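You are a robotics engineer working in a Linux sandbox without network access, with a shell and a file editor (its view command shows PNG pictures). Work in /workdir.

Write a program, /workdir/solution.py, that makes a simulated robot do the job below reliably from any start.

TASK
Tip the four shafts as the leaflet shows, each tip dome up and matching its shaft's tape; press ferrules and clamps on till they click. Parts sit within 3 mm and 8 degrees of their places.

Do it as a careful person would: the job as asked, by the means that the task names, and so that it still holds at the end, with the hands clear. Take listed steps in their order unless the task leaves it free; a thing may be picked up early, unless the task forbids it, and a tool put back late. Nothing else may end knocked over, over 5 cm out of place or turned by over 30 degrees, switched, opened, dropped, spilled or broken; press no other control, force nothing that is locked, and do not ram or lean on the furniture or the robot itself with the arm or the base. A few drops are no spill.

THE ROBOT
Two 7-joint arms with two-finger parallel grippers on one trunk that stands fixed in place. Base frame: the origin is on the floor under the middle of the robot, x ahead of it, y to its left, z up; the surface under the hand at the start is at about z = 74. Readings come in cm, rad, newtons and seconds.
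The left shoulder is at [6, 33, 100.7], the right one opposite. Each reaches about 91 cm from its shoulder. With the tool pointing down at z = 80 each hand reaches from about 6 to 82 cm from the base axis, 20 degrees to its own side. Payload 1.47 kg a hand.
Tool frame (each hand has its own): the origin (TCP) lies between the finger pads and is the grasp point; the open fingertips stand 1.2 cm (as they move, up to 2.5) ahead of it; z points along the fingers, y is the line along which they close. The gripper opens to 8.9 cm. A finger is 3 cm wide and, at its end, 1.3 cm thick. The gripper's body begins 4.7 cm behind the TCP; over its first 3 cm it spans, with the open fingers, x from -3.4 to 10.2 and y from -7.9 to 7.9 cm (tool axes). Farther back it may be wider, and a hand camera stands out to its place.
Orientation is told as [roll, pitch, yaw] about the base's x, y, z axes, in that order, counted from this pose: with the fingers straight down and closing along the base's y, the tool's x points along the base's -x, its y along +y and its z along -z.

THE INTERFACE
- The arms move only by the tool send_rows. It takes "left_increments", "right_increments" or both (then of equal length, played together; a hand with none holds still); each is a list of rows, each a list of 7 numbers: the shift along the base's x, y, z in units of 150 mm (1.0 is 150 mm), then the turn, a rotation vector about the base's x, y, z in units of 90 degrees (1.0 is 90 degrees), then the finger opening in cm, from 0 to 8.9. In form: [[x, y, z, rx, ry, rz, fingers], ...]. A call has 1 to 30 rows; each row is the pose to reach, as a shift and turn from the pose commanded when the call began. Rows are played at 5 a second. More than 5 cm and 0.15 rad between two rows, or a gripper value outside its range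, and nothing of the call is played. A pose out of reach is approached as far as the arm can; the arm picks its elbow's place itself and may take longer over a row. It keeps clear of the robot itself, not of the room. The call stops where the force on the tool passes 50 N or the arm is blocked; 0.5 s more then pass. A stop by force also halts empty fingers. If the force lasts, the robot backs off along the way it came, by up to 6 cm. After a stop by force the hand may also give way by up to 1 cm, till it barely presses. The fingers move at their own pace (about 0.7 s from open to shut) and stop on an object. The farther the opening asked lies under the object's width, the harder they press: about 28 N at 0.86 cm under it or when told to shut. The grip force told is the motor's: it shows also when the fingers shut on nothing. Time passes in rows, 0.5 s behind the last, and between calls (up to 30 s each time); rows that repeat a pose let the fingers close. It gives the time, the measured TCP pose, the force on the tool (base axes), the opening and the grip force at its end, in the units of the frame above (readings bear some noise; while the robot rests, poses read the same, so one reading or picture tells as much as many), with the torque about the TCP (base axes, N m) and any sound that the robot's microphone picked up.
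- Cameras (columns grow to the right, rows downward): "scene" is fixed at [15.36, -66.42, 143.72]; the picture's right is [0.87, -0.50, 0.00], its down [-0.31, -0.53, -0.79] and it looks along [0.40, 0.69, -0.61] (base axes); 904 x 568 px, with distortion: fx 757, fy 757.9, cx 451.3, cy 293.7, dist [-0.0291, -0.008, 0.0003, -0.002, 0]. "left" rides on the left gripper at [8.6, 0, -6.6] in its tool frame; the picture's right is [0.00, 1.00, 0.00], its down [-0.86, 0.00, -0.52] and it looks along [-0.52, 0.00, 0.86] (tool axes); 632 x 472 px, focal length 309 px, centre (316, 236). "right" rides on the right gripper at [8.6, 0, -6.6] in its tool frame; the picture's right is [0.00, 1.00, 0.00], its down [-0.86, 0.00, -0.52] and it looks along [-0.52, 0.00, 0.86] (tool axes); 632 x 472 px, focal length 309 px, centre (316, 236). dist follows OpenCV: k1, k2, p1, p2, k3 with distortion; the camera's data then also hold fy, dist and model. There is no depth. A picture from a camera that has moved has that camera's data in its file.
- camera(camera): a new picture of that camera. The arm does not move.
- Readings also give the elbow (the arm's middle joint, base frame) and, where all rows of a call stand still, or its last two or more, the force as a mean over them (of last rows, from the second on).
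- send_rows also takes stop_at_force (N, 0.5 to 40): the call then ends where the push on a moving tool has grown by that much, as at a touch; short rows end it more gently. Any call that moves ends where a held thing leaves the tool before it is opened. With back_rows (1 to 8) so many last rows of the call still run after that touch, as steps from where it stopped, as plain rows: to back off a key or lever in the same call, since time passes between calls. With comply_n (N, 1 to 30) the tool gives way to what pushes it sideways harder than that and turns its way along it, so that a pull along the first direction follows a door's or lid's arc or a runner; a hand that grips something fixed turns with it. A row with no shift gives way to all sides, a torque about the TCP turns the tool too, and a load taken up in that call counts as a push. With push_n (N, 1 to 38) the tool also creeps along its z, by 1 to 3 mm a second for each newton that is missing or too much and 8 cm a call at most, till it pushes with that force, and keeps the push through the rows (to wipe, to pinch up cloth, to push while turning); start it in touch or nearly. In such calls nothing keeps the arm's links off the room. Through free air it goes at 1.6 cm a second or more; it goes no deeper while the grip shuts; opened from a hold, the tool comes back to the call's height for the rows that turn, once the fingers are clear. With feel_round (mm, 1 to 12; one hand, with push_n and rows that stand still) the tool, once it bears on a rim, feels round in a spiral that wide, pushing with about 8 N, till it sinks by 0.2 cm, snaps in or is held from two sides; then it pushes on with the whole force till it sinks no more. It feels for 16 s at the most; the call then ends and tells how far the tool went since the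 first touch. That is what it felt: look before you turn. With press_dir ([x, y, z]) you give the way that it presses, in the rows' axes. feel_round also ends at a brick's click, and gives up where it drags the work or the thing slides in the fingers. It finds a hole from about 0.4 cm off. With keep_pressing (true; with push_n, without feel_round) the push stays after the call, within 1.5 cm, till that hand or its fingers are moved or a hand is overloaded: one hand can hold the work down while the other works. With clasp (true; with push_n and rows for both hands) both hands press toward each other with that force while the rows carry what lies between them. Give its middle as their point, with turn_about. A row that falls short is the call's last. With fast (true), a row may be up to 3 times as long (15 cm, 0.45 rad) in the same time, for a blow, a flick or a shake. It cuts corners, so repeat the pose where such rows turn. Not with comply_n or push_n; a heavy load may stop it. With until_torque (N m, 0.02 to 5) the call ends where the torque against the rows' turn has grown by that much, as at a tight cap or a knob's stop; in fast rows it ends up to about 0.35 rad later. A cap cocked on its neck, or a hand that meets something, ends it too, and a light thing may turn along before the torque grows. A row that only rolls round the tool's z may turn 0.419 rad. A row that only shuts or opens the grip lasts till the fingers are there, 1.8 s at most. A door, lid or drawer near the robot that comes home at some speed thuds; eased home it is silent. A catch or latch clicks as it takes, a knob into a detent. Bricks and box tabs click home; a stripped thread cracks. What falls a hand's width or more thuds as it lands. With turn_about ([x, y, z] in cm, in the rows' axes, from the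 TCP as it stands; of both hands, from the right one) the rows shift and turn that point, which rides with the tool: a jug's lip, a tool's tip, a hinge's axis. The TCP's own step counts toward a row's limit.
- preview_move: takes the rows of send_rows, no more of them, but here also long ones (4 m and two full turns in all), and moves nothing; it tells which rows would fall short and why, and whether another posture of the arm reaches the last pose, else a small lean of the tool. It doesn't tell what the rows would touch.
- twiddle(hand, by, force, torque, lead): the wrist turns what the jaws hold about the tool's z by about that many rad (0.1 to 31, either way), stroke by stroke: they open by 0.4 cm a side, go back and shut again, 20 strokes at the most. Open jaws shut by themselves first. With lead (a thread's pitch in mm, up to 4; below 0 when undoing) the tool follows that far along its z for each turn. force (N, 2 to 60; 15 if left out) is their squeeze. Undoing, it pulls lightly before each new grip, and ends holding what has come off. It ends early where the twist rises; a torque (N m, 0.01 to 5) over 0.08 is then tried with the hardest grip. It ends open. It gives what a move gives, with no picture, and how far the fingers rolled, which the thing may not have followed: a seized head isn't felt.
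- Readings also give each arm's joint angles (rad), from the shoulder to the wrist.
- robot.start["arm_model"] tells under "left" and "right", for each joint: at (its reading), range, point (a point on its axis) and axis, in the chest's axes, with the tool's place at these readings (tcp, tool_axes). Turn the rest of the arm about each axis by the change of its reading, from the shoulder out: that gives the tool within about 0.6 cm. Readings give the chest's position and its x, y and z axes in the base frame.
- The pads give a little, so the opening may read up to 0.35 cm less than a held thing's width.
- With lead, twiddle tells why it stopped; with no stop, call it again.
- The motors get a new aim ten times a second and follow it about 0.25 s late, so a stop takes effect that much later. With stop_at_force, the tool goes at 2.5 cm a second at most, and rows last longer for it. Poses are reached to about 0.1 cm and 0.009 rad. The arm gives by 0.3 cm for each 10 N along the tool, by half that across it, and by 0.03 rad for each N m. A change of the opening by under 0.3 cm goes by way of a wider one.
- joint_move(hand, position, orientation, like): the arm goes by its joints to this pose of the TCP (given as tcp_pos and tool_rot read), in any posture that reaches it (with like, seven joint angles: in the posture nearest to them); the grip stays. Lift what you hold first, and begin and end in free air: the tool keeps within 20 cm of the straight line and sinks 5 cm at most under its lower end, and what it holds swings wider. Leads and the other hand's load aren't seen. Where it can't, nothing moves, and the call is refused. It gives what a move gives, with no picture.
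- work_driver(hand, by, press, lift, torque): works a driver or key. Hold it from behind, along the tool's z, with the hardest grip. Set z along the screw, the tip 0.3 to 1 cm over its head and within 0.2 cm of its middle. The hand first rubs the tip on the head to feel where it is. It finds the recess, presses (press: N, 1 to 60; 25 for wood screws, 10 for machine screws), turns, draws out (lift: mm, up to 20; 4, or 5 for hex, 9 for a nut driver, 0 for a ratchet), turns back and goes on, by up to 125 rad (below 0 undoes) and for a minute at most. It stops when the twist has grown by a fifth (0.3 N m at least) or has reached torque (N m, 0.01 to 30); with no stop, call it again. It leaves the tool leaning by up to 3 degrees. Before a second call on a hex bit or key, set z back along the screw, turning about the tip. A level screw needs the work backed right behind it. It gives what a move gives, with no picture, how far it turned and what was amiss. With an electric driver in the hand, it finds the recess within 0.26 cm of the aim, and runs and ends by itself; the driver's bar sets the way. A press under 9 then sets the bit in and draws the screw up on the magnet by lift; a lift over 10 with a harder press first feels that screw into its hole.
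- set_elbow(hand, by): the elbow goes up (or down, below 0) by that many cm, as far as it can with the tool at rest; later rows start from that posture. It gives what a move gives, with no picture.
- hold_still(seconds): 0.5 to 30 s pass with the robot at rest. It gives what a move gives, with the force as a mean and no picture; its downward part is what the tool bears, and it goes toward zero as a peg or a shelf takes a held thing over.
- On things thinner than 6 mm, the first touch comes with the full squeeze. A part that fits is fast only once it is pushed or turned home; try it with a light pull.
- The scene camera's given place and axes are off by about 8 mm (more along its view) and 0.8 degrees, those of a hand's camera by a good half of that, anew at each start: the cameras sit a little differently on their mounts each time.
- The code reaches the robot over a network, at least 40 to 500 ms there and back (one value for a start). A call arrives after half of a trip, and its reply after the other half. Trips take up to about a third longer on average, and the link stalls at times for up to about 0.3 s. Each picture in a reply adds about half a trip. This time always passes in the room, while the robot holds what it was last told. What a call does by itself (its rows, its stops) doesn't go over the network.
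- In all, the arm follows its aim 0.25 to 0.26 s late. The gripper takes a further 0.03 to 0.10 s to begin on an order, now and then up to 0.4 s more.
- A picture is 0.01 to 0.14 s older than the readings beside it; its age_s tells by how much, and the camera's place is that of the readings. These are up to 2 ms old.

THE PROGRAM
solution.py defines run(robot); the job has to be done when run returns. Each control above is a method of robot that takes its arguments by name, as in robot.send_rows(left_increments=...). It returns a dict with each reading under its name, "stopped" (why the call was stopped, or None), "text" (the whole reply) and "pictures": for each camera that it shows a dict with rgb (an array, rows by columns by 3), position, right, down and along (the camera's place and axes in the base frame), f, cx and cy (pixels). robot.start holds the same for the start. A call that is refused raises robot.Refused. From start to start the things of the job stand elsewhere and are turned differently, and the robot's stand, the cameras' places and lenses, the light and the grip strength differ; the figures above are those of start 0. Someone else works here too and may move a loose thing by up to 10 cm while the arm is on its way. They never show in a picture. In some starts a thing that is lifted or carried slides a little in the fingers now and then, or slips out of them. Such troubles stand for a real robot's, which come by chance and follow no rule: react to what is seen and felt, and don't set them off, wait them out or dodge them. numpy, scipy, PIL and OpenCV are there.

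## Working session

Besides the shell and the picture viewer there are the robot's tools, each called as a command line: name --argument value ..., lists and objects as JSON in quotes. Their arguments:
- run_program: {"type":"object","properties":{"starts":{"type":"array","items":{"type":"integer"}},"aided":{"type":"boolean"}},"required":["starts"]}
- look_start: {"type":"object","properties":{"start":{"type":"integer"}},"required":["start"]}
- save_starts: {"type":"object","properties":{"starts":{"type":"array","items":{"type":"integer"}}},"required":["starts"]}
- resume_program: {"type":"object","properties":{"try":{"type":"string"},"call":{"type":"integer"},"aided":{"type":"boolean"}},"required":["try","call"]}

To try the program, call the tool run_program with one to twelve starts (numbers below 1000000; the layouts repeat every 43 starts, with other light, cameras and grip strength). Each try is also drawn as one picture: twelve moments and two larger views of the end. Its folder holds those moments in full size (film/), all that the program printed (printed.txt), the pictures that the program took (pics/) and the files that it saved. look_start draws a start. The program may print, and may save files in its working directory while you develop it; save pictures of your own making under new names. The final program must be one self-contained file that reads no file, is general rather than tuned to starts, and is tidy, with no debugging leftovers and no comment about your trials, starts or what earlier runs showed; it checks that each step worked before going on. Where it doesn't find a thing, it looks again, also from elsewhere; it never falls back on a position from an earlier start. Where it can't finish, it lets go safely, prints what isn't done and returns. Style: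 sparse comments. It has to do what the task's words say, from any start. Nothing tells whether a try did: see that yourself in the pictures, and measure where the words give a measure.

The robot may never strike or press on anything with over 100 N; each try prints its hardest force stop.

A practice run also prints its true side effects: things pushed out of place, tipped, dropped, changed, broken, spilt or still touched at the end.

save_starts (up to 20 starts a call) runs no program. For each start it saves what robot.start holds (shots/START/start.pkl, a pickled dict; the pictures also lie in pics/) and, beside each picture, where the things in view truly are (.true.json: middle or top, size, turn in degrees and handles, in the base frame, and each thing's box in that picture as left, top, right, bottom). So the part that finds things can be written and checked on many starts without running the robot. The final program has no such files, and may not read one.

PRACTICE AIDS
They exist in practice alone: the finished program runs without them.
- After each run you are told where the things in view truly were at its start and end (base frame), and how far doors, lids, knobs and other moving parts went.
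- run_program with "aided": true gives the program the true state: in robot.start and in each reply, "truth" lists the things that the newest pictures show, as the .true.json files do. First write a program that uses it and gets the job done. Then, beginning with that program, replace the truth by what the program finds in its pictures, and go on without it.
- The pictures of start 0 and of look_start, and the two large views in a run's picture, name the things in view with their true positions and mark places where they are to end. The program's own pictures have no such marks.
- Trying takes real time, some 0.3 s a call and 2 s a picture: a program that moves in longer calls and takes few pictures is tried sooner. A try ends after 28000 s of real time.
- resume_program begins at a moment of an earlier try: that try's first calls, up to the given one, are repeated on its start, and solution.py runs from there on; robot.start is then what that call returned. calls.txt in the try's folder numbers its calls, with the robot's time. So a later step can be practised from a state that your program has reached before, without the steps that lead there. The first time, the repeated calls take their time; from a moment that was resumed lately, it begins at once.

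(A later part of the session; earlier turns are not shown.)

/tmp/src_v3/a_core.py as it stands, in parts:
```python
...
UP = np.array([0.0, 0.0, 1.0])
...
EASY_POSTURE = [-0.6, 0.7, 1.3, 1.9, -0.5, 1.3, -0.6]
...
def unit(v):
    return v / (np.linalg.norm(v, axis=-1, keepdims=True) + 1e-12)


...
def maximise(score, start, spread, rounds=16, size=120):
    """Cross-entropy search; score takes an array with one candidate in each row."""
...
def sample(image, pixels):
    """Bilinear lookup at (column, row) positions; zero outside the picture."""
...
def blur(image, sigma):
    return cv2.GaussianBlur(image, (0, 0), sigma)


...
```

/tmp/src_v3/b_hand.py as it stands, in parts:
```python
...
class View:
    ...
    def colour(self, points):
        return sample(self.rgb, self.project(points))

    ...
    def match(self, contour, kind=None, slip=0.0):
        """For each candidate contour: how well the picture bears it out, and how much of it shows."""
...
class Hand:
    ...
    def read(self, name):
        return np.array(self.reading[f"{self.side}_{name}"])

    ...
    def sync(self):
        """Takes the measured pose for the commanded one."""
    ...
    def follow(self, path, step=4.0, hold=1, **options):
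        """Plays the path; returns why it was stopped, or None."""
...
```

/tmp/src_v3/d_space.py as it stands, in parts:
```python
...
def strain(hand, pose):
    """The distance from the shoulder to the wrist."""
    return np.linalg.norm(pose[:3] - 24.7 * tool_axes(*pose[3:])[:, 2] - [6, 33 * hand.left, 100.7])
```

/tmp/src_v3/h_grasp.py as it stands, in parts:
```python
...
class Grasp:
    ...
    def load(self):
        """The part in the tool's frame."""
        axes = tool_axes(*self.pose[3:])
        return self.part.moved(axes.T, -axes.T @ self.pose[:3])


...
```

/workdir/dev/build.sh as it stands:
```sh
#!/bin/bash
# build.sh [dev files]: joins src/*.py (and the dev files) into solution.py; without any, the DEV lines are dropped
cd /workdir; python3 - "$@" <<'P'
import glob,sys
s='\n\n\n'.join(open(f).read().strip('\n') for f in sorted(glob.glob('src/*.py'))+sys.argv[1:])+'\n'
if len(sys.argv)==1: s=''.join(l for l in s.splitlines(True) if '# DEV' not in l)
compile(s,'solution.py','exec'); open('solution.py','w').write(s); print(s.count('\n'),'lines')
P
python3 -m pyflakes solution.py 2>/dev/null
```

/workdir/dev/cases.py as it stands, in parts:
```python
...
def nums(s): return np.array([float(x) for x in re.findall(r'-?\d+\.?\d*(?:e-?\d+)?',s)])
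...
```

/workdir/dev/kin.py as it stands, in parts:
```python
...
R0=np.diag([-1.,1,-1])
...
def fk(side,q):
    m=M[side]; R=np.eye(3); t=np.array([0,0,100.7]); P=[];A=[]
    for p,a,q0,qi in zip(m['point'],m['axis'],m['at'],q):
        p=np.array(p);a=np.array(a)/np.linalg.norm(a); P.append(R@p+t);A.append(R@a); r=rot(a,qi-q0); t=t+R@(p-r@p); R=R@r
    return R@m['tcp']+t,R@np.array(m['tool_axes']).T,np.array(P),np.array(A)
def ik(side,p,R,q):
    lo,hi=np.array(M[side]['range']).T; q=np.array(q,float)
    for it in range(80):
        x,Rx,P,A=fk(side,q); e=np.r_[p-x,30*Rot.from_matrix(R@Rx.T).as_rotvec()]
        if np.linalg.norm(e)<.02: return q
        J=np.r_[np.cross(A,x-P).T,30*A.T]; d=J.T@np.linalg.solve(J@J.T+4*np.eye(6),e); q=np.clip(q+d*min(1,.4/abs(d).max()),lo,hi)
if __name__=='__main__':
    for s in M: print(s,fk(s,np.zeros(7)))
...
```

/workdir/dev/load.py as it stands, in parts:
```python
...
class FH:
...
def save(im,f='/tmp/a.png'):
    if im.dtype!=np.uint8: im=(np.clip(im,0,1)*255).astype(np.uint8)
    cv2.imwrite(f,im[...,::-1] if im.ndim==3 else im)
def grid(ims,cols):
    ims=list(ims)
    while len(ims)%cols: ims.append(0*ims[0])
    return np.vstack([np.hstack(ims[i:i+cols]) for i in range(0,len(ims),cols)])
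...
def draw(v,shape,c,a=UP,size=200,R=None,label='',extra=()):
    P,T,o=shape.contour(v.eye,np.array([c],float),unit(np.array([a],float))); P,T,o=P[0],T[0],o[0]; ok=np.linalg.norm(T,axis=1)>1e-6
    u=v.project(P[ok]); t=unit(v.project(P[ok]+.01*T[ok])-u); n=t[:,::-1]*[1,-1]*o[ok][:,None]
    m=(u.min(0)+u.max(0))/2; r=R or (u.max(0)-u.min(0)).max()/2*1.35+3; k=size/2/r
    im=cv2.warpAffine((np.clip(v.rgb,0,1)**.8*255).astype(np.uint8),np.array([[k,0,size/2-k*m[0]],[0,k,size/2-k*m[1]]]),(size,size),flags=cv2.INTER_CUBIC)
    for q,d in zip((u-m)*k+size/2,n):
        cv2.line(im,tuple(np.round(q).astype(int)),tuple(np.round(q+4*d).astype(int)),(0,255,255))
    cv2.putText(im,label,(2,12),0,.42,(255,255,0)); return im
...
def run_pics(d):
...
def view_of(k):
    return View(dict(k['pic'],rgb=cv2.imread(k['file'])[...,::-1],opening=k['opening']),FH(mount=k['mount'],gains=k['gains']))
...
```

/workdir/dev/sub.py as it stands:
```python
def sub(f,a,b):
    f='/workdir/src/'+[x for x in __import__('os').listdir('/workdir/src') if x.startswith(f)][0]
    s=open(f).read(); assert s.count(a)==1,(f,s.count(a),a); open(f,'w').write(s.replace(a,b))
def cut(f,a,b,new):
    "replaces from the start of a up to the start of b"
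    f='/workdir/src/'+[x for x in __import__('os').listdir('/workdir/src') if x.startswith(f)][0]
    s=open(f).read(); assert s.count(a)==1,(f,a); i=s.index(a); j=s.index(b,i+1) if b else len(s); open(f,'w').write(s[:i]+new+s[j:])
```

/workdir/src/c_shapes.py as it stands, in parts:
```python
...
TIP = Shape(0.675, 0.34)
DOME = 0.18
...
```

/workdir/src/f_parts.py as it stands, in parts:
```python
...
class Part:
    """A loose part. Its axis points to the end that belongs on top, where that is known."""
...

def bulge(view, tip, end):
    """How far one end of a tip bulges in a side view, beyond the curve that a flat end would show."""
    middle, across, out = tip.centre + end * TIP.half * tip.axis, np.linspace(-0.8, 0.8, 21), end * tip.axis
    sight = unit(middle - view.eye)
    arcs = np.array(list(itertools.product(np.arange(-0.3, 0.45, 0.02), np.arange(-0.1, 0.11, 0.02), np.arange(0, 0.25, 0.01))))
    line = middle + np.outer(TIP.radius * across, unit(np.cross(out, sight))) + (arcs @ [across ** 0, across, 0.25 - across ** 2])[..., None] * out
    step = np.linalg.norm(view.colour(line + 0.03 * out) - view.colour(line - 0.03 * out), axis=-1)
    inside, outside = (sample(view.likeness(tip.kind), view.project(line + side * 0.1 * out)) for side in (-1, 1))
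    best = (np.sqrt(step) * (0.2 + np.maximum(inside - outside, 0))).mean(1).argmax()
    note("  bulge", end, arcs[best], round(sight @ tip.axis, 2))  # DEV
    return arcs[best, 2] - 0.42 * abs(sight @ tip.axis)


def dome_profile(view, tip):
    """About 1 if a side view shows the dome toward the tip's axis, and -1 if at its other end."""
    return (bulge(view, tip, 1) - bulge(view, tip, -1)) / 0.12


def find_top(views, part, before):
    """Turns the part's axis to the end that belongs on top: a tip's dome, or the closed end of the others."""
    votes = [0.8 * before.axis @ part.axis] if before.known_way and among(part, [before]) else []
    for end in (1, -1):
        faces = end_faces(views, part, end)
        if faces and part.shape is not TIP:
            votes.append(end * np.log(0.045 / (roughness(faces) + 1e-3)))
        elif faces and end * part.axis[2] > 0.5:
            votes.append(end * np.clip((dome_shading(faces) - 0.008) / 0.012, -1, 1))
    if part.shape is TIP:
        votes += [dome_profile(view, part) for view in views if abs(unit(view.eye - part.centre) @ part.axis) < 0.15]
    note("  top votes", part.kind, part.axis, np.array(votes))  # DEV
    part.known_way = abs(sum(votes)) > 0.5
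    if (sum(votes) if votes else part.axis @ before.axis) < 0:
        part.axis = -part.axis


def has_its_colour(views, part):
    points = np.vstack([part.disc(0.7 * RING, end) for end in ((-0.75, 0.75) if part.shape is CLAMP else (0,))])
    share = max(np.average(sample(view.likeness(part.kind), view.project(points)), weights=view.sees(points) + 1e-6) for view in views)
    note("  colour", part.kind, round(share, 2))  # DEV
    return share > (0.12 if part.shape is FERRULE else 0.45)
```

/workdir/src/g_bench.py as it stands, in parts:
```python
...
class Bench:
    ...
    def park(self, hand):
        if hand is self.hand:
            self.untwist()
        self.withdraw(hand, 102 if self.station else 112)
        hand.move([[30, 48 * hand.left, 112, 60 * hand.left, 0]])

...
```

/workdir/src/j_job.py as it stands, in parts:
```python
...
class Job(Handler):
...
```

```bash
cd /workdir; cat dev/cases.py; grep -h -B1 -A1 "top votes" runs/019_*/log.txt | grep -A2 "top votes" | grep -E "top votes (black|green|brown|blue)" | awk '{print}' | cut -c1-100 | grep -v -E " -?1\. *\] \[" | head -60
```

```text
# inspect cases of the aided runs: (run, kind, kept pictures, rack, board, first guess, truth)
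import re
def nums(s): return np.array([float(x) for x in re.findall(r'-?\d+\.?\d*(?:e-?\d+)?',s)])
def inspect_cases(d):
    K=run_pics(d); out=[]; pics=[]
    for l in open(d+'/log.txt'):
        if l.startswith('    [pic'): pics.append(int(l.split()[1][:-1]))
        if l.startswith('ready'): b=re.findall(r'\[[^\]]*\]',l); rack=nums(b[2]); board=nums(b[3])
        if l.startswith('stock'): board=nums(re.findall(r'\[[^\]]*\]',l)[1])
        m=re.match(r'inspect 3 (\w+) (\[.*?\]) (\[.*?\]) .*<(\w+) (\[.*?\]) (\S+)>',l)
        if m and np.linalg.norm(nums(m[2])-nums(m[5]))<1.5:
            ks=[dict(K[i],truth=None) for i in pics[-3:]]
            out.append(dict(run=d.split('/')[-1],ids=pics[-3:],kind=m[1],ks=ks,rack=rack,board=board,guess=nums(m[2]),axis=nums(m[3]),centre=nums(m[5]),tilt=float(m[6])))
    return out
def case_views(c):
    st=Station(c['rack'],0); st.board=c['board']; vs=[view_of(k) for k in c['ks']]
    for v in vs: v.hide_behind(st.blinds())
    return vs,st
  top votes black [ 1.    0.03 -0.05] [-0.8   0.59]
  top votes black [-1.    0.04 -0.02] [ 0.02 -0.16]
  top votes black [-1.    0.05 -0.02] [0.8  0.51]
  top votes green [0.21 0.38 0.9 ] [1.]
  top votes green [-0.54 -0.84 -0.05] [ 0.8  -0.74]
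  top votes green [ 1.   -0.03  0.03] [-0.84]
  top votes brown [ 1.   -0.07  0.06] [-0.8   0.99]
  top votes brown [ 1.    0.06 -0.04] [-0.8  -0.49]
  top votes blue [-1.    0.03 -0.02] [0.8  0.34]
  top votes blue [ 1.   -0.03  0.02] [-0.8  -0.51]
  top votes black [-0.73  0.69  0.02] [ 0.8  -0.58]
  top votes black [-0.76  0.65  0.04] [0.8  1.09]
  top votes green [ 0.14  0.07 -0.99] [-0.04 -1.  ]
  top votes green [ 0.65 -0.75  0.05] [-0.8   0.59]
  top votes green [ 0.75 -0.66 -0.05] [-0.8 -1. ]
  top votes brown [ 0.68 -0.73 -0.03] [-0.8   0.75]
  top votes brown [-0.69  0.73 -0.02] [0.8  0.58]
  top votes blue [ 0.68 -0.73  0.05] [-0.8   0.75]
  top votes blue [ 0.74 -0.67  0.03] [-0.8  -0.58]
  top votes black [-1.   -0.01  0.04] [ 0.8  -0.67]
  top votes black [-1.   -0.07  0.03] [0.8 1. ]
  top votes green [-1.   -0.03  0.01] [ 0.8  -0.75]
  top votes green [ 1.    0.04 -0.02] [-0.8  -0.67]
  top votes brown [ 1.    0.   -0.02] [-0.8   0.92]
  top votes black [-0.68  0.73  0.01] [ 0.8  -0.67]
  top votes black [0.48 0.87 0.06] [-0.8  -0.42]
  top votes green [ 0.45  0.89 -0.05] [-0.8  -0.74]
  top votes green [-0.53 -0.85 -0.02] [0.25]
  top votes green [-0.54 -0.84 -0.01] [0.67 0.83]
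  top votes green [ 0.84  0.54 -0.03] [-0.78]
  top votes brown [ 0.72  0.69 -0.02] [-0.8   0.59]
  top votes brown [1.   0.01 0.01] [-0.8  -0.71]
  top votes blue [-1.    0.02  0.02] [ 0.8  -0.75]
  top votes blue [1.   0.05 0.04] [-0.8 -0.5]
```

```bash
cd /workdir; cat > /tmp/dome8.py <<'E'
exec(open('/workdir/dev/load.py').read()); exec(open('/workdir/dev/cases.py').read())
C=pickle.load(open('/tmp/domes.pkl','rb'))
Ly=[]
for d in sorted(glob.glob('/workdir/runs/019_*')):
    K=run_pics(d); pics=[]; L=open(d+'/log.txt').read().split('\n')
    for i,l in enumerate(L):
        if l.startswith('    [pic'): pics.append(int(l.split()[1][:-1]))
        m=re.match(r'  top votes (black|green|blue|brown) (\[.*?\]) (\[.*?\])',l)
        if m and abs(nums(m[2])[2])<.3:
            ins=next(x for x in L[i:] if x.startswith('inspect')); n=int(ins.split()[1]); c=nums(re.findall(r'\[.*?\]',ins)[0]); ax=unit(nums(m[2])); old=nums(m[3])
            if n==3:
              for j in pics[-n:]:
                v=view_of(K[j])
                if abs(unit(v.eye-c)@ax)<.25: Ly.append(dict(v=v,c=c,ax=ax*np.sign(old[-1]),old=abs(old[-1]),e=unit(v.eye-c)@ax,name=d.split('start')[1]+'/'+str(j)))
PAR=dict(H=.35,D=.17,D2=.2,win=9,anti=.2,eps=.02,P=.8)
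def dome_profile(view, centre, axis,H,D,D2,win,anti,eps,P,draw=None):
    R=.675; cell=.02
    beside = unit(np.cross(axis, centre - view.eye))
    x, z = np.meshgrid(np.arange(-1, 1.01, cell), np.arange(-1, 1.01, cell))
    patch = blur(np.log(view.colour(centre + x[..., None] * beside + z[..., None] * axis) + 0.1), 1)
    edges = []
    for k, window in enumerate(((win, 1), (1, win))):
        slope = np.linalg.norm(np.gradient(patch, axis=k), axis=-1)
        edges.append((slope / (cv2.dilate(slope, np.ones(window)) + eps)) ** 2)
    t=np.linspace(-.92,.92,25); out=[]
    lower,upper=(R*np.sqrt(1-t*t)*(unit(view.eye-centre-s*H*axis)@axis) for s in (-1,1))
    sides=np.array([[s*R,h] for s in (1,-1) for h in np.linspace(-.28,.28,6)])
    for way in (1,-1):
        top=H+np.maximum(abs(upper),(way>0)*D*(1-t*t)**P); bot=-H-np.maximum(abs(lower),(way<0)*D2*(1-t*t)**P)
        rim=H-upper if upper.sum()+lower.sum()>0 else -H-lower
        curves=np.stack([np.tile(R*t,3),np.r_[top,rim,bot]],1)
        inner=np.stack([R*t,(top+H-upper)/2 if way>0 else (bot-H-lower)/2],1)[6:-6]
        def at(p,q): return (q*(1+p[:,None,2:3])+p[:,None,3:4]*q[...,::-1]*[-1,1]+p[:,None,:2]+1)/cell
        def score(p): return sample(edges[0],at(p,curves)).mean(1)+.5*sample(edges[1],at(p,sides)).mean(1)-anti*(way*upper.sum()>0)*sample(edges[0],at(p,inner)).mean(1)-20*p[:,2]**2-5*p[:,3]**2
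        p,s=max((maximise(score,[0,dz,0,0],[.08,.08,.015,.02],10) for dz in (-.12,0,.12)),key=lambda f:f[1])
        out.append(s)
        if draw is not None:
            im=cv2.resize(np.exp(patch)-.1,None,fx=1.6,fy=1.6).clip(0,1)**.7
            for q in at(p[None],curves)[0][::2]: cv2.circle(im,tuple(np.round(1.6*q+.3).astype(int)),0,(1,1,0),-1)
            im=im[::-1].copy(); cv2.putText(im,'%.2f'%s,(2,12),0,.42,(1,1,0)); draw.append(im)
    return out[0]-out[1]
def ev(show=False,**kw):
    r={0:[],1:[]}
    for i,c in enumerate(C):
        v=c.get('v') or view_of(c['k']); c['v']=v
        r[c['up']].append(dome_profile(v,c['c']+.05*UP,UP,**{**PAR,**kw}))
    ims=[]; ly=np.array([dome_profile(c['v'],c['c'],c['ax'],**{**PAR,**kw},draw=ims) for c in Ly])
    print(kw,'dn max %.2f mean %.2f | up min %.2f mean %.2f | lying min %.2f mean %.2f neg %d'%(max(r[0]),np.mean(r[0]),min(r[1]),np.mean(r[1]),ly.min(),ly.mean(),(ly<0).sum()),flush=True)
    if show: print(np.array(r[0]));print(np.array(r[1])); print(ly); print(np.array([c['old'] for c in Ly])); print(np.array([c['e'] for c in Ly])); save(grid(ims[:60],10))
if __name__=='__main__':
    L=[dict(show=True),dict(D2=.17),dict(anti=0),dict(anti=.4),dict(D=.18,D2=.18),dict(win=13),dict(H=.36,D2=.18),dict(H=.34)]
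    for kw in L[int(sys.argv[1])::2]: ev(**kw)
E
for i in 0 1; do OMP_NUM_THREADS=1 python3 /tmp/dome8.py $i & done; wait
```

```text
{'D2': 0.17} dn max -0.10 mean -0.24 | up min 0.10 mean 0.24 | lying min -0.12 mean 0.19 neg 7
{} dn max -0.05 mean -0.26 | up min 0.17 mean 0.29 | lying min -0.11 mean 0.20 neg 4
{'anti': 0.4} dn max -0.09 mean -0.31 | up min 0.16 mean 0.28 | lying min -0.14 mean 0.20 neg 7
[-0.32 -0.23 -0.14 -0.05 -0.37 -0.2  -0.23 -0.2  -0.28 -0.35 -0.2  -0.29 -0.32 -0.28 -0.23 -0.22 -0.35 -0.3  -0.4  -0.34 -0.35 -0.29 -0.15 -0.31 -0.19 -0.28 -0.29 -0.19]
[0.17 0.18 0.24 0.2  0.28 0.27 0.21 0.21 0.25 0.31 0.27 0.25 0.26 0.32 0.37 0.32 0.25 0.32 0.35 0.33 0.32 0.34 0.26 0.3  0.39 0.32 0.37 0.39]
[ 0.38 -0.    0.27  0.02  0.24 -0.08  0.    0.2   0.34  0.3   0.08  0.06 -0.11  0.18  0.43 -0.03  0.41  0.31  0.11  0.26  0.01  0.23  0.29  0.45  0.06  0.43  0.05  0.48  0.16  0.34  0.32]
[0.59 0.16 0.51 0.74 0.84 0.99 0.49 0.34 0.51 0.58 1.09 0.59 1.   0.75 0.58 0.75 0.58 0.67 1.   0.75 0.67 0.92 0.67 0.42 0.74 0.25 0.78 0.59 0.71 0.75 0.5 ]
[-0.04 -0.03 -0.05 -0.09  0.05  0.1  -0.06 -0.05  0.04  0.04  0.09  0.08 -0.09 -0.07 -0.03  0.07  0.03  0.06  0.08  0.03 -0.06 -0.03  0.05  0.05 -0.11 -0.03 -0.16 -0.02  0.02  0.04  0.04]
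{'anti': 0} dn max -0.01 mean -0.19 | up min 0.19 mean 0.29 | lying min -0.05 mean 0.21 neg 1
{'win': 13} dn max -0.01 mean -0.25 | up min 0.14 mean 0.29 | lying min -0.09 mean 0.20 neg 6
{'D': 0.18, 'D2': 0.18} dn max -0.10 mean -0.26 | up min 0.09 mean 0.25 | lying min -0.14 mean 0.17 neg 7
{'H': 0.34} dn max -0.07 mean -0.24 | up min 0.18 mean 0.27 | lying min -0.06 mean 0.24 neg 3
{'H': 0.36, 'D2': 0.18} dn max -0.04 mean -0.24 | up min 0.09 mean 0.24 | lying min -0.13 mean 0.14 neg 9
```

View /tmp/a.png

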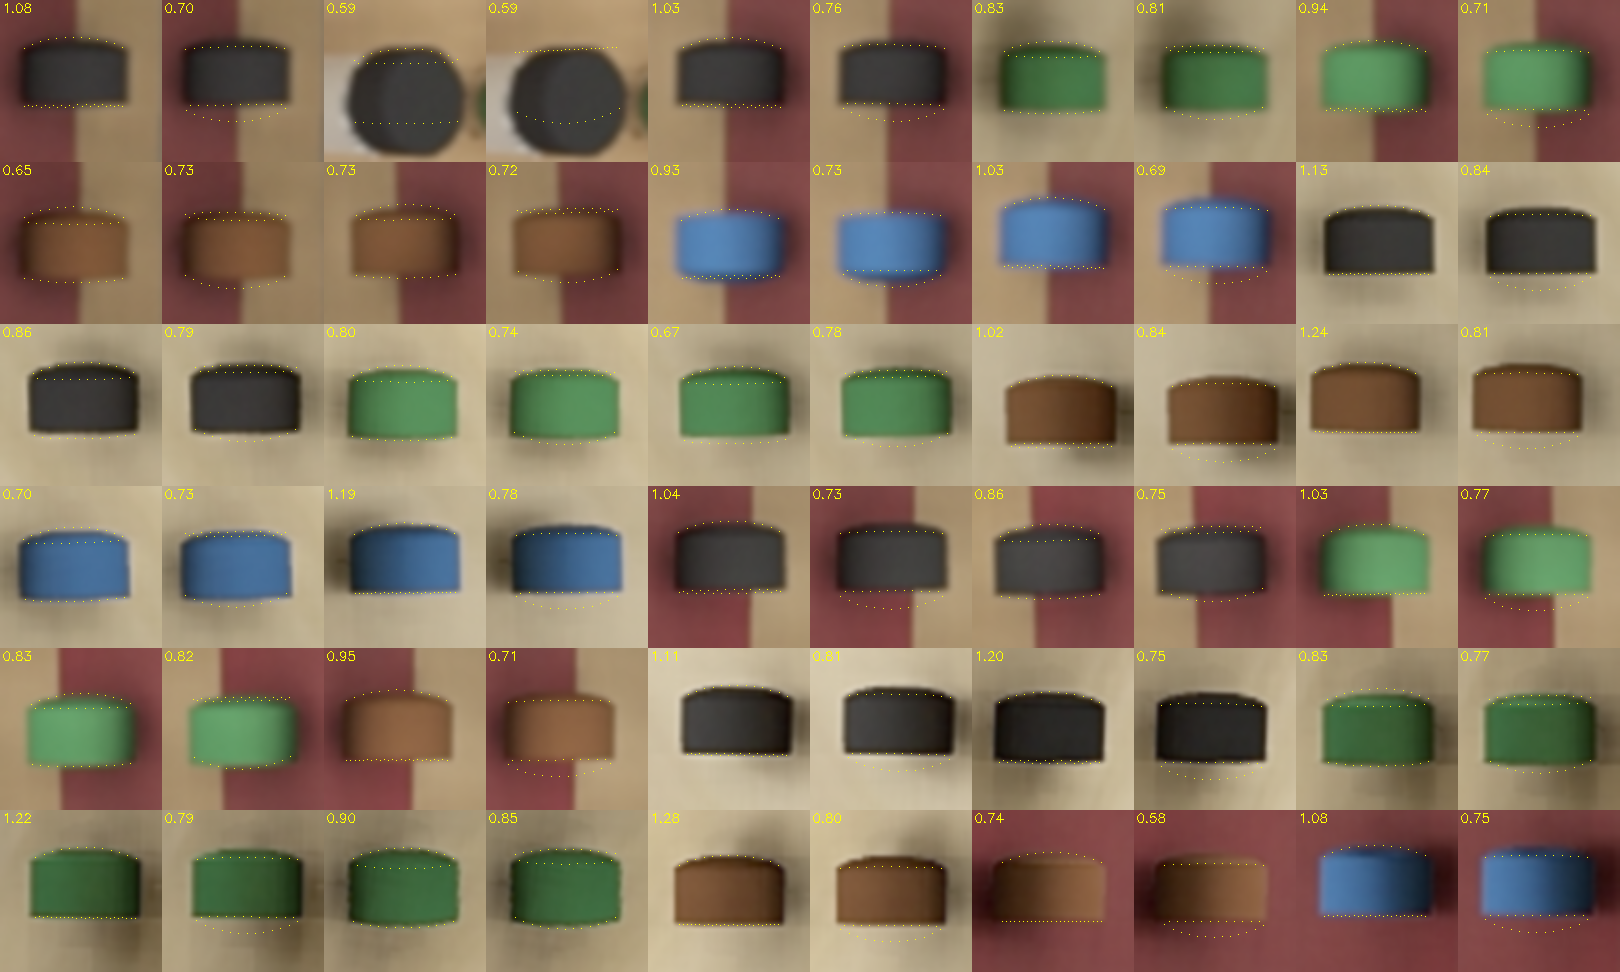

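```bash
cd /workdir; cat > /tmp/dome9.py <<'E'
src=open('/tmp/dome8.py').read().split("if __name__")[0]
src=src.replace("sample(edges[0],at(p,curves)).mean(1)","sample(edges[0],at(p,curves))@np.repeat([1,abs(axis[2]),1],25)/75").replace("anti*(way*upper.sum()>0)","anti*abs(axis[2])*(way>0)").replace("rim=H-upper if upper.sum()+lower.sum()>0 else -H-lower","rim=H-upper")
exec(src)
PAR.update(H=.34)
L=[dict(show=True,D2=.17),dict(),dict(D=.18,D2=.18),dict(D=.16,D2=.16),dict(D=.17,D2=.17,anti=0),dict(D=.17,D2=.17,P=1),dict(D=.17,D2=.17,P=.6),dict(D=.18,D2=.18,P=1)]
for kw in L[int(sys.argv[1])::2]: ev(**kw)
E
for i in 0 1; do OMP_NUM_THREADS=1 python3 /tmp/dome9.py $i & done; wait
```

```text
{} dn max -0.07 mean -0.24 | up min 0.19 mean 0.27 | lying min -0.03 mean 0.17 neg 2
{'D2': 0.17} dn max -0.08 mean -0.21 | up min 0.12 mean 0.22 | lying min -0.06 mean 0.14 neg 1
{'D': 0.16, 'D2': 0.16} dn max -0.06 mean -0.19 | up min 0.08 mean 0.20 | lying min -0.05 mean 0.14 neg 1
[-0.38 -0.28 -0.22 -0.15 -0.3  -0.23 -0.11 -0.16 -0.23 -0.38 -0.08 -0.17 -0.18 -0.26 -0.09 -0.1  -0.2  -0.27 -0.23 -0.28 -0.18 -0.27 -0.24 -0.22 -0.15 -0.19 -0.16 -0.14]
[0.15 0.15 0.24 0.23 0.16 0.19 0.2  0.22 0.2  0.31 0.13 0.15 0.16 0.17 0.33 0.34 0.23 0.27 0.28 0.26 0.12 0.25 0.35 0.33 0.15 0.21 0.21 0.18]
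[ 0.13  0.01  0.14  0.03  0.08  0.02  0.1  -0.06  0.06  0.24  0.05  0.16  0.    0.2   0.31  0.08  0.24  0.21  0.11  0.14  0.1   0.22  0.26  0.24  0.07  0.27  0.16  0.28  0.12  0.16  0.13]
[0.59 0.16 0.51 0.74 0.84 0.99 0.49 0.34 0.51 0.58 1.09 0.59 1.   0.75 0.58 0.75 0.58 0.67 1.   0.75 0.67 0.92 0.67 0.42 0.74 0.25 0.78 0.59 0.71 0.75 0.5 ]
[-0.04 -0.03 -0.05 -0.09  0.05  0.1  -0.06 -0.05  0.04  0.04  0.09  0.08 -0.09 -0.07 -0.03  0.07  0.03  0.06  0.08  0.03 -0.06 -0.03  0.05  0.05 -0.11 -0.03 -0.16 -0.02  0.02  0.04  0.04]
{'D': 0.18, 'D2': 0.18} dn max -0.07 mean -0.23 | up min 0.14 mean 0.23 | lying min -0.05 mean 0.13 neg 2
{'D': 0.17, 'D2': 0.17, 'P': 1} dn max -0.07 mean -0.19 | up min 0.12 mean 0.21 | lying min -0.06 mean 0.14 neg 1
{'D': 0.17, 'D2': 0.17, 'anti': 0} dn max -0.04 mean -0.14 | up min 0.12 mean 0.23 | lying min -0.05 mean 0.14 neg 1
{'D': 0.18, 'D2': 0.18, 'P': 1} dn max -0.07 mean -0.22 | up min 0.15 mean 0.23 | lying min -0.06 mean 0.14 neg 1
{'D': 0.17, 'D2': 0.17, 'P': 0.6} dn max -0.06 mean -0.21 | up min 0.09 mean 0.21 | lying min -0.05 mean 0.12 neg 3
```

```bash
cd /workdir; cat > /tmp/e1.py <<'E'
exec(open('/workdir/dev/sub.py').read())
cut('f_parts','def bulge(','def find_top(','''def dome_profile(view, tip):
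    """About 1 if a side view shows the dome toward the tip's axis, and -1 if at its other end."""
    cell, axis = 0.02, tip.axis
    x, z = np.meshgrid(*[np.arange(-1, 1.01, cell)] * 2)
    plane = tip.centre + x[..., None] * unit(np.cross(axis, tip.centre - view.eye)) + z[..., None] * axis
    patch = blur(np.log(view.colour(plane) + 0.1), 1)
    slopes = [np.linalg.norm(np.gradient(patch, axis=k), axis=-1) for k in (0, 1)]
    level, upright = ((slope / (cv2.dilate(slope, np.ones(window)) + 0.02)) ** 2 for slope, window in zip(slopes, ((9, 1), (1, 9))))
    across, lit = np.linspace(-0.92, 0.92, 25), abs(axis[2])
    low_sag, high_sag = (TIP.radius * np.sqrt(1 - across ** 2) * (unit(view.eye - tip.centre - end * TIP.half * axis) @ axis) for end in (-1, 1))
    walls = np.array(list(itertools.product((TIP.radius, -TIP.radius), np.linspace(-0.28, 0.28, 6))))

    def fit(way):
        dome = way * DOME * (1 - across ** 2)
        top, rim, foot = TIP.half + np.maximum(abs(high_sag), dome), TIP.half - high_sag, -TIP.half - np.maximum(abs(low_sag), -dome)
        # On a standing tip the lit top parts from the wall at the rim, and a dome shows no edge above that.
        lines = np.column_stack([np.tile(TIP.radius * across, 4), np.concatenate([top, foot, rim, (top + rim) / 2])])
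        weights = np.append(np.repeat([1, 1, lit], 25), -1.2 * lit * (way > 0) * (abs(across) < 0.5)) / 75

        def score(changes):
            shift, swell, lean = changes[:, None, :2], changes[:, None, 2:3], changes[:, None, 3:]
            on_lines, on_walls = (sample(edges, (spots * (1 + swell) + lean * spots[:, ::-1] * [-1, 1] + shift + 1) / cell)
                                  for edges, spots in ((level, lines), (upright, walls)))
            return on_lines @ weights + 0.5 * on_walls.mean(1) - changes[:, 2:] ** 2 @ [20, 5]

        return max(maximise(score, [0, height, 0, 0], [0.08, 0.08, 0.015, 0.02], 10)[1] for height in (-0.12, 0, 0.12))

    return (fit(1) - fit(-1)) / 0.2


''')
E
python3 /tmp/e1.py; cat > /tmp/dome10.py <<'E'
src=open('/tmp/dome8.py').read().split("PAR=dict")[0]
exec(src)
r={0:[],1:[]}; t=time.time()
for c in C: r[c['up']].append(dome_profile(view_of(c['k']),Part(c['kind'],c['c']+.05*UP,UP,0)))
print(np.array(r[0]));print(np.array(r[1]),time.time()-t)
print(np.array([dome_profile(c['v'],Part('blue',c['c'],c['ax'],0)) for c in Ly]))
E
OMP_NUM_THREADS=1 python3 /tmp/dome10.py
```

```text
[-1.93 -1.45 -1.15 -0.77 -1.66 -1.24 -0.65 -0.84 -1.17 -1.91 -0.39 -1.03 -0.94 -1.33 -0.45 -0.48 -1.11 -1.34 -1.27 -1.35 -0.95 -1.5  -1.06 -1.17 -0.91 -1.06 -0.76 -0.75]
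[0.84 0.8  1.15 1.03 0.93 1.07 1.   1.13 1.16 1.62 0.89 0.76 0.85 0.97 1.67 1.7  1.14 1.35 1.43 1.37 0.73 1.37 1.51 1.55 0.78 0.96 1.18 1.03] 3.610841751098633
[ 0.65  0.02  0.64  0.18  0.44  0.15  0.49 -0.29  0.34  1.11  0.3   0.82  0.02  0.91  1.42  0.54  1.06  0.99  0.64  0.76  0.56  1.09  1.22  1.15  0.46  1.31  0.85  1.39  0.62  0.81  0.65]
```

```bash
cd /workdir; cat > /tmp/p1.py <<'E'
exec(open('/workdir/dev/load.py').read()); exec(open('/workdir/dev/cases.py').read())
import ast
M=ast.literal_eval(open('/workdir/runs/003_start0/printed.txt').read().split('\n')[1])
for s in M: print(s,np.array(M[s]['range']).T)
rows=[]
for d in sorted(glob.glob('/workdir/runs/01[789]_*')):
    K=run_pics(d)
    for l in open(d+'/log.txt'):
        if l.startswith('    [pic'):
            b=re.findall(r'\[[^\]]*\]',l); k=K[int(nums(b[0])[0])]; h=FH(); h.left=1 if k['side']=='left' else -1
            rows.append([strain(h,nums(b[1])),*nums(b[2]),h.left])
R=np.array(rows)
for lo in range(15,72,3):
    m=(R[:,0]>=lo)&(R[:,0]<lo+3)
    if m.any(): print(lo,m.sum(),'j4',R[m,4].min(),R[m,4].max(),' j1',R[m,1].min(),R[m,1].max(),' j2',R[m,2].min(),R[m,2].max(),' j6',R[m,6].min(),R[m,6].max())
E
OMP_NUM_THREADS=1 python3 /tmp/p1.py; grep -n -B14 -m1 "found no way" runs/019_start7/log.txt | cut -c1-200;  grep -n -B12 -m1 "found no way" runs/019_start15/log.txt | cut -c1-200; grep -n -A12 "found no way" runs/019_start7/log.txt | tail -14 | cut -c1-200
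```

```text
left [[-3.05 -2.02 -3.05 -0.05 -3.05 -1.66 -3.05]
 [ 3.05  2.06  3.05  3.16  3.05  3.11  3.05]]
right [[-3.05 -2.02 -3.05 -0.05 -3.05 -1.66 -3.05]
 [ 3.05  2.06  3.05  3.16  3.05  3.11  3.05]]
18 8 j4 2.827 2.993  j1 -1.414 0.051  j2 0.466 1.6  j6 -1.499 0.778
21 27 j4 2.717 3.15  j1 -2.272 1.326  j2 -1.098 1.623  j6 -1.457 1.18
24 52 j4 2.641 3.026  j1 -2.089 1.234  j2 -1.63 1.742  j6 -0.941 1.651
27 66 j4 2.431 2.948  j1 -1.909 1.508  j2 -1.438 1.721  j6 -0.466 1.857
30 50 j4 2.297 2.822  j1 -2.211 1.386  j2 -0.574 1.735  j6 -0.967 1.689
33 105 j4 2.285 2.742  j1 -1.602 1.946  j2 -1.145 1.71  j6 -1.386 1.929
36 78 j4 2.063 2.632  j1 -2.328 1.545  j2 -0.663 1.689  j6 -1.353 1.944
39 143 j4 1.955 2.546  j1 -2.012 2.417  j2 -0.927 1.728  j6 -1.189 2.019
42 147 j4 1.787 2.431  j1 -1.841 2.796  j2 -1.527 1.705  j6 -1.25 1.974
45 144 j4 2.086 2.309  j1 -0.955 2.201  j2 -1.145 1.693  j6 0.25 2.098
48 218 j4 1.885 2.206  j1 -1.841 1.765  j2 -0.534 1.691  j6 0.421 2.129
51 155 j4 1.271 2.065  j1 -1.84 2.599  j2 -1.011 1.738  j6 -1.398 2.117
54 146 j4 1.707 1.955  j1 -1.812 2.051  j2 -0.649 1.641  j6 0.443 2.033
57 108 j4 1.562 1.749  j1 -1.791 0.869  j2 -0.794 1.583  j6 0.644 1.944
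60 61 j4 1.407 1.658  j1 -0.696 1.689  j2 0.218 1.443  j6 0.812 1.89
63 52 j4 1.215 1.506  j1 -0.464 0.717  j2 0.588 1.391  j6 1.002 2.058
66 50 j4 0.906 1.276  j1 -0.361 1.279  j2 0.848 1.365  j6 0.853 2.241
400-  top votes green [ 0.84  0.54 -0.03] [-0.78]
401-inspect 3 green [33.59 -5.32 75.67] [-0.84 -0.54  0.03] 88 0.75 True <green [33.5, -5.4, 75.7] 90>
402-  colour green 1.0
403-plan move True 1.27 [  32.76   -5.86   77.93 -147.06  -45.  ] [-0.9  0.   2.3] gap 0.12 53.34 [ 32.56  -4.59  77.81 -45.     8.34] [33.43 -5.46 75.34] [0. 0. 1.]
404-    [pic 121] [  32.76   -5.86   83.71 -147.06  -45.  ] [-1.866, -0.065, 2.979, 3.025, 0.559, -0.735, -0.028]
405-  intruder 0.0
406-    [pic 122] [  32.76   -5.86   79.78 -147.06  -45.  ] [-1.623, -0.34, 2.656, 3.004, 0.281, -0.881, 0.279]
407-hover [-0.04 -0.08  0.  ] 0.69 [ 0.11 -0.08  0.13] <green [33.5, -5.4, 75.7] 90>
408-  grip 1.31 16.5 [-0.3  0.3 -0.3] 0.07
409-  rows {} 1057.8 [32.7  -5.99 80.38] [ 0.3 -0.2 -0.4] [" row 2 : the arm was blocked (arm near the robot's body)"]
410-TROUBLE a move was stopped: stopped in row 2 (right hand): the arm was blocked (arm near the robot's body); the commanded pose is now the measured one
411-===== 1 1 1057.8
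412-untwist [-1.77 -0.07  2.89  3.03  0.55 -0.74 -0.02]
413-  rows {} 1060.5 [32.69 -5.77 84.14] [ 1.  -0.6 -0.6] [" row 2 : the arm was blocked (arm near the robot's body)"]
414:TROUBLE it found no way there; nothing moved
356-  top votes green [-0.03 -0.05  1.  ] [-0.8  -0.57]
357-inspect 3 green [49.17  1.58 82.23] [ 0.03  0.05 -1.  ] 177 0.7 True <green [49.3, 1.5, 82.1] 180>
358-  colour green 1.0
359-plan move True 1.24 [ 47.84   1.58  84.51 180.   -60.  ] [-1.3  0.   2.3] gap 0.07 75.0 [ 35.61  19.51  76.8  180.    15.  ] [33.76 19.51 74.67] [-1.  0. -0.]
360-    [pic 107] [ 47.84   1.58  86.51 180.   -60.  ] [1.407, 0.22, -0.576, 2.37, -1.833, 0.649, 2.52]
361-    [pic 108] [ 47.84   1.58  85.72 180.   -60.  ] [1.401, 0.248, -0.569, 2.363, -1.847, 0.644, 2.55]
362-hover [-0.05 -0.06  0.  ] 0.65 [-0.18 -0.02 -0.1 ] <green [49.3, 1.5, 82.1] 180>
363-  grip 1.36 12.0 [ 0.4 -0.5 -0.6] 0.0
364-  rows {'stop_at_force': 4} 886.1 [35.73 19.62 76.78] [-0.1  0.6  0.9] [' row 7 : asked']
365-  set down True [ 0.02  0.   -0.02  0.    0.  ]
366-===== 1 1 890.7
367-untwist [ 1.52 -0.24 -1.14  2.5  -0.14  0.99  0.51]
368:TROUBLE it found no way there; nothing moved
469-  rows {} 1076.1 [32.68 -5.78 84.12] [-0.3 -0.1  0.5] [" row 1 : the arm was blocked (arm near the robot's body)"]
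470:TROUBLE it found no way there; nothing moved
471-===== 1 1 1076.1
472-untwist [-1.74 -0.05  2.85  3.02  0.57 -0.73 -0.03]
473-  rows {} 1077.2 [32.68 -5.77 84.12] [ 0.3  0.  -0.3] [" row 1 : the arm was blocked (arm near the robot's body)"]
474-  rows {'stop_at_force': 4} 1091.0 [32.45 -4.48 77.84] [-0.7 -0.9  0.9] [' row 8 : asked']
475-  set down True [-0.06  0.2   0.03  0.    0.  ]
476-  preview [ 26.33 -17.31  88.4  -90.   -40.5 ] right hand would fall short: row 3, 4 (row 3: the arm would meet the robot's body; short by 2.7 cm and 0.209 rad; another posture of the arm reaches 
477-  preview [  25.37  -16.72   88.33 -120.    -42.29] right hand would fall short: row 3, 4 (row 3: the arm would meet the robot's body; short by 5.0 cm and 0.559 rad; another posture of the arm rea
478-    [pic 123] [ 27.95 -17.87  88.66 -60.   -35.09] [-1.623, 1.688, 1.798, 2.721, -0.902, 1.428, -0.977]
479-    [pic 124] [ 42.33 -17.31  88.4  -90.   -40.5 ] [-1.525, 1.644, 1.665, 2.512, -1.122, 1.105, -0.656]
480-    [pic 125] [ 42.33  -8.94  88.88 -90.   -31.5 ] [-1.192, 1.468, 1.71, 2.433, -1.208, 1.065, -0.365]
481-    [pic 126] [ 26.33  -8.94  88.88 -90.   -31.5 ] [-1.459, 1.506, 1.838, 2.909, -1.227, 1.023, -0.127]
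482-    [pic 127] [ 26.33  -0.48  89.61 -90.   -22.5 ] [-0.948, 1.23, 1.871, 2.651, -1.213, 1.018, 0.176]
```

```bash
cd /workdir; grep -h "^untwist" runs/01[5-9]_*/log.txt | sort | uniq -c | sort -rn | awk '{$1="";print}' | head -60 | cut -c1-70 | paste - - - ; cat dev/exp3.py | head -50
```

```text
 untwist [ 2.21 -1.01 -0.73 2.78 1.46 -1.31 -1.4 ]	 untwist [-1.74 -0.05 2.85 3.02 0.57 -0.73 -0.03]	 untwist [-1.74 -0.05 2.86 3.02 0.57 -0.73 -0.03]
 untwist [-1.84 -0.35 2.29 2.17 -0.11 0.73 -1.52]	 untwist [-1.81 -0.65 2.14 1.96 0.26 0.79 -1.83]	 untwist [-1.79 -0.79 2.2 1.7 0.34 0.96 -1.72]
 untwist [-1.77 -0.07 2.89 3.03 0.55 -0.74 -0.02]	 untwist [-1.69 -0.16 1.98 2.35 0.13 0.92 -0.34]	 untwist [-1.43 -0.48 2.08 2.06 0.41 1.16 -0.36]
 untwist [-1.4 -0.5 2.33 1.93 0.35 1.16 -0.3 ]	 untwist [-1.22 -0.69 1.83 1.86 -2.17 -1.11 1.84]	 untwist [-1.2 -0.78 1.75 1.86 -2.08 -1.19 1.77]
 untwist [-0.99 -0.48 1.73 2.34 0.59 0.81 -2.03]	 untwist [-0.71 -0.2 1.38 2.52 0.82 0.79 1.08]	 untwist [-0.53 -0.58 1.86 2.48 -0.8 0.73 2.3 ]
 untwist [ 2.91 -0.84 -2.11 3.01 0.39 -1.55 -0.59]	 untwist [ 2.8 0.36 -1.93 2.39 0.69 0.81 -1.16]	 untwist [ 2.42 -0.93 -1.36 2.37 -0.98 1.02 0.05]
 untwist [ 2.19 0.74 -0.57 2.86 1.29 -0.65 0.53]	 untwist [ 1.99 0.63 -1.31 2.33 -1.11 0.06 -1.13]	 untwist [ 1.86 -0.13 -0.78 2.39 0.04 0.63 -0.52]
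 untwist [ 1.8 -0.26 -0.71 2.94 -1.81 1.05 2.65]	 untwist [ 1.76 0.42 -1.33 2.25 -2.71 -0.37 0.18]	 untwist [ 1.69 0.44 -1.19 1.48 0.55 1.6 -2.2 ]
 untwist [ 1.54 -0.36 -0.71 2.57 -0.12 0.67 -0.64]	 untwist [ 1.53 0.35 -0.93 1.47 0.43 1.56 -2.12]	 untwist [ 1.52 -0.24 -1.14 2.5 -0.14 0.99 0.51]
 untwist [ 1.52 -0.16 -0.59 2.43 0.09 0.65 -0.71]	 untwist [ 1.52 0.45 -0.89 1.85 0.66 0.95 -1.25]	 untwist [ 1.52 0.37 -0.64 2.21 -0.15 0.42 -2.07]
 untwist [ 1.51 -0.8 -1.15 2.8 -1.09 0.87 -2.16]	 untwist [ 1.51 0.73 -1.07 1.83 -2.44 -1.02 1.21]	 untwist [ 1.51 0.33 -0.9 1.48 0.41 1.55 -2.11]
 untwist [ 1.24 0.56 -0.61 1.79 -2.81 -0.92 1.54]	 untwist [ 1.11 0.98 -0.72 1.26 -2.64 -1.45 2.73]	 untwist [ 0.84 0.73 0.56 2.31 1.35 -1.35 -0.28]
def run(robot):
    job = Job(robot)
    for hand in job.hands:
        job.park(hand)
    for hand in job.hands[:1]:
      for flipped in (True, False):
        L = hand.left
        def q(): return np.array(hand.reading[hand.side + "_joint angles"])
        hand.move([[38, 14 * L, 108, 0, 0]])
        like = [-0.6, 0.7, 1.3, 1.9, -0.7, 1.3, -2.2] if flipped else [0.8, -0.3, -0.1, 2, 0, 1.4, -2.4]
        t = hand.reading["t"]
        hand.reading = robot.joint_move(hand=hand.side, position=[42, 8 * L, 108], orientation=[0, 0, 0], like=like)
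        hand.sync()
        print("flip", flipped, hand.reading["t"] - t, q(), hand.pose, hand.read("elbow"), brief(hand.reading["text"]))
        r = np.random.default_rng(1)
        bad = 0
        for k in range(60):
            while True:
                pose = np.array([r.uniform(25, 58), L * r.uniform(-22, 24), r.uniform(90, 93), L * r.uniform(-30, 285), r.choice([0, 0, 20, 10, -20, -45])])
                if strain(hand, pose) < REACH: break
            text = robot.preview_move(**hand.rows(between(hand.pose, [pose], 60, 60)))["text"]
            if "short" in text:
                bad += 1
                print("  short", pose, round(strain(hand, pose)), text[text.find("("):][:150])
            else:
                s = hand.follow([pose], hold=0)
                if k % 4 == 0 or s: print(pose, q(), hand.read("elbow"), s)
        print("bad", bad)
      job.park(hand)
```

```bash
cd /workdir; cat > /tmp/mk5.py <<'E'
import sys; sys.path.insert(0,'/workdir/dev')
from kin import *
B=[('left',[2.21,-1.01,-0.73,2.78,1.46,-1.31,-1.4]),('left',[1.52,-0.24,-1.14,2.5,-0.14,0.99,0.51]),('right',[-1.74,-0.05,2.86,3.02,0.57,-0.73,-0.03]),
('left',[2.91,-0.84,-2.11,3.01,0.39,-1.55,-0.59]),('left',[2.8,0.36,-1.93,2.39,0.69,0.81,-1.16]),('left',[2.42,-0.93,-1.36,2.37,-0.98,1.02,0.05]),('left',[1.8,-0.26,-0.71,2.94,-1.81,1.05,2.65]),
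('right',[1.76,0.42,-1.33,2.25,-2.71,-0.37,0.18]),('right',[-1.22,-0.69,1.83,1.86,-2.17,-1.11,1.84]),('right',[-0.53,-0.58,1.86,2.48,-0.8,0.73,2.3])]
out=[]
for s,q in B:
    p,R,_,_=fk(s,q); p2=np.array([min(p[0],42),p[1],104.]); q2=np.array(q)
    for f in np.linspace(0,1,8)[1:]:
        q2=ik(s,p+(p2-p)*f,R,q2) if q2 is not None else None
    e=Rot.from_matrix(R@R0.T).as_euler('xyz'); print(s,p,np.degrees(e),q2)
    if q2 is not None: out.append((s,p2.round(2).tolist(),e.round(3).tolist(),q2.round(2).tolist()))
open('/workdir/dev/exp5.py','w').write('BAD = '+repr(out)+'''
def run(robot):
    job = Job(robot)
    for hand in job.hands:
        job.park(hand)
    for side, p, e, like in BAD:
        hand = job.hands[side == "left"]
        L = hand.left
        def q(): return np.array(hand.reading[hand.side + "_joint angles"])
        def jm(p, e, like):
            try:
                hand.reading = robot.joint_move(hand=side, position=list(map(float, p)), orientation=list(map(float, e)), **({"like": list(map(float, like))} if like is not None else {}))
                hand.sync()
                return True
            except robot.Refused as r:
                return False
        def enter():
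            for via in (None, ([40, 10 * L, 106], [0, 0, 0], like), ([42, 25 * L, 110], [0, 0, 0], [0.8, -0.3, -0.1, 2, 0, 1.4, -2.4]), ([42, 25 * L, 110], e, like), ([45, 0, 110], e, like), ([50, 30 * L, 115], e, like)):
                if via: jm(*via)
                if jm(p, e, like): return True
            return False
        if not enter():
            print("cannot enter", side, like); continue
        print(side, q(), "wanted", like)
        res = []
        for x, y, z in ((40, 10, 106), (42, 25, 110), (42, 0, 110), (35, 40, 112), (45, 15, 118)):
            for yaw in (90, 0, 170):
                ok = jm([x, y * L, z], [0, 0, np.radians(yaw) * L], EASY_POSTURE[:6] + [-0.6 + np.radians(yaw - 90)])
                res.append("-" if not ok else "T" if hand.twisted else "+")
                if ok and not enter(): res.append("lost"); break
            res.append(" ")
            if "lost" in res: break
        print("   ", "".join(res))
        for g in ([40, 10 * L, 106], [42, 25 * L, 110], [35, 40 * L, 112]):
            if jm(g, [0, 0, L * np.pi / 2], EASY_POSTURE): break
        hand.axes = np.eye(3); hand.sync()
        hand.follow([[30, 48 * L, 112, 60 * L, 0]])
''')
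E
python3 /tmp/mk5.py; dev/build.sh dev/dev.py dev/exp5.py
```

```text
left [ 35.79  10.92 104.24] [  0.21  58.01 149.89] [ 2.21 -1.01 -0.74  2.79  1.45 -1.31 -1.39]
left [35.68 19.47 84.62] [  -0.23  -14.84 -179.9 ] [ 1.4  -0.51 -0.83  2.11 -0.21  1.6   0.69]
right [32.81 -5.48 84.37] [  -0.53   45.82 -147.57] [-1.61  0.47  2.89  2.44  2.16 -0.73 -1.82]
left [35.63 10.34 83.91] [  1.    58.18 150.11] [ 2.03 -0.87 -0.63  2.79  1.51 -1.12 -1.35]
left [31.34 -3.28 90.65] [-0.38 13.41 89.95] [ 2.89  0.52 -2.2   2.13  0.63  1.23 -1.11]
left [30.8  -3.06 90.34] [ 0.13 13.41 89.84] [ 2.39 -0.9  -1.07  2.13 -0.75  1.33 -0.02]
left [32.83 11.69 83.54] [   1.07   59.08 -178.71] [ 1.7  -0.97 -0.36  2.82 -1.36  1.43  1.84]
right [ 43.71 -14.37  84.48] [ -0.17 -28.53  -0.4 ] [ 2.29  0.42 -1.98  1.94 -2.88 -0.91  0.27]
right [26.65  7.85 90.44] [  0.02  13.5  -90.65] [-1.22 -0.64  1.69  1.53 -2.3  -1.43  2.03]
right [31.49  0.05 84.91] [  0.43  60.43 165.03] [ 0.21 -0.51  1.04  2.37 -0.72  1.06  1.85]
1951 lines
```

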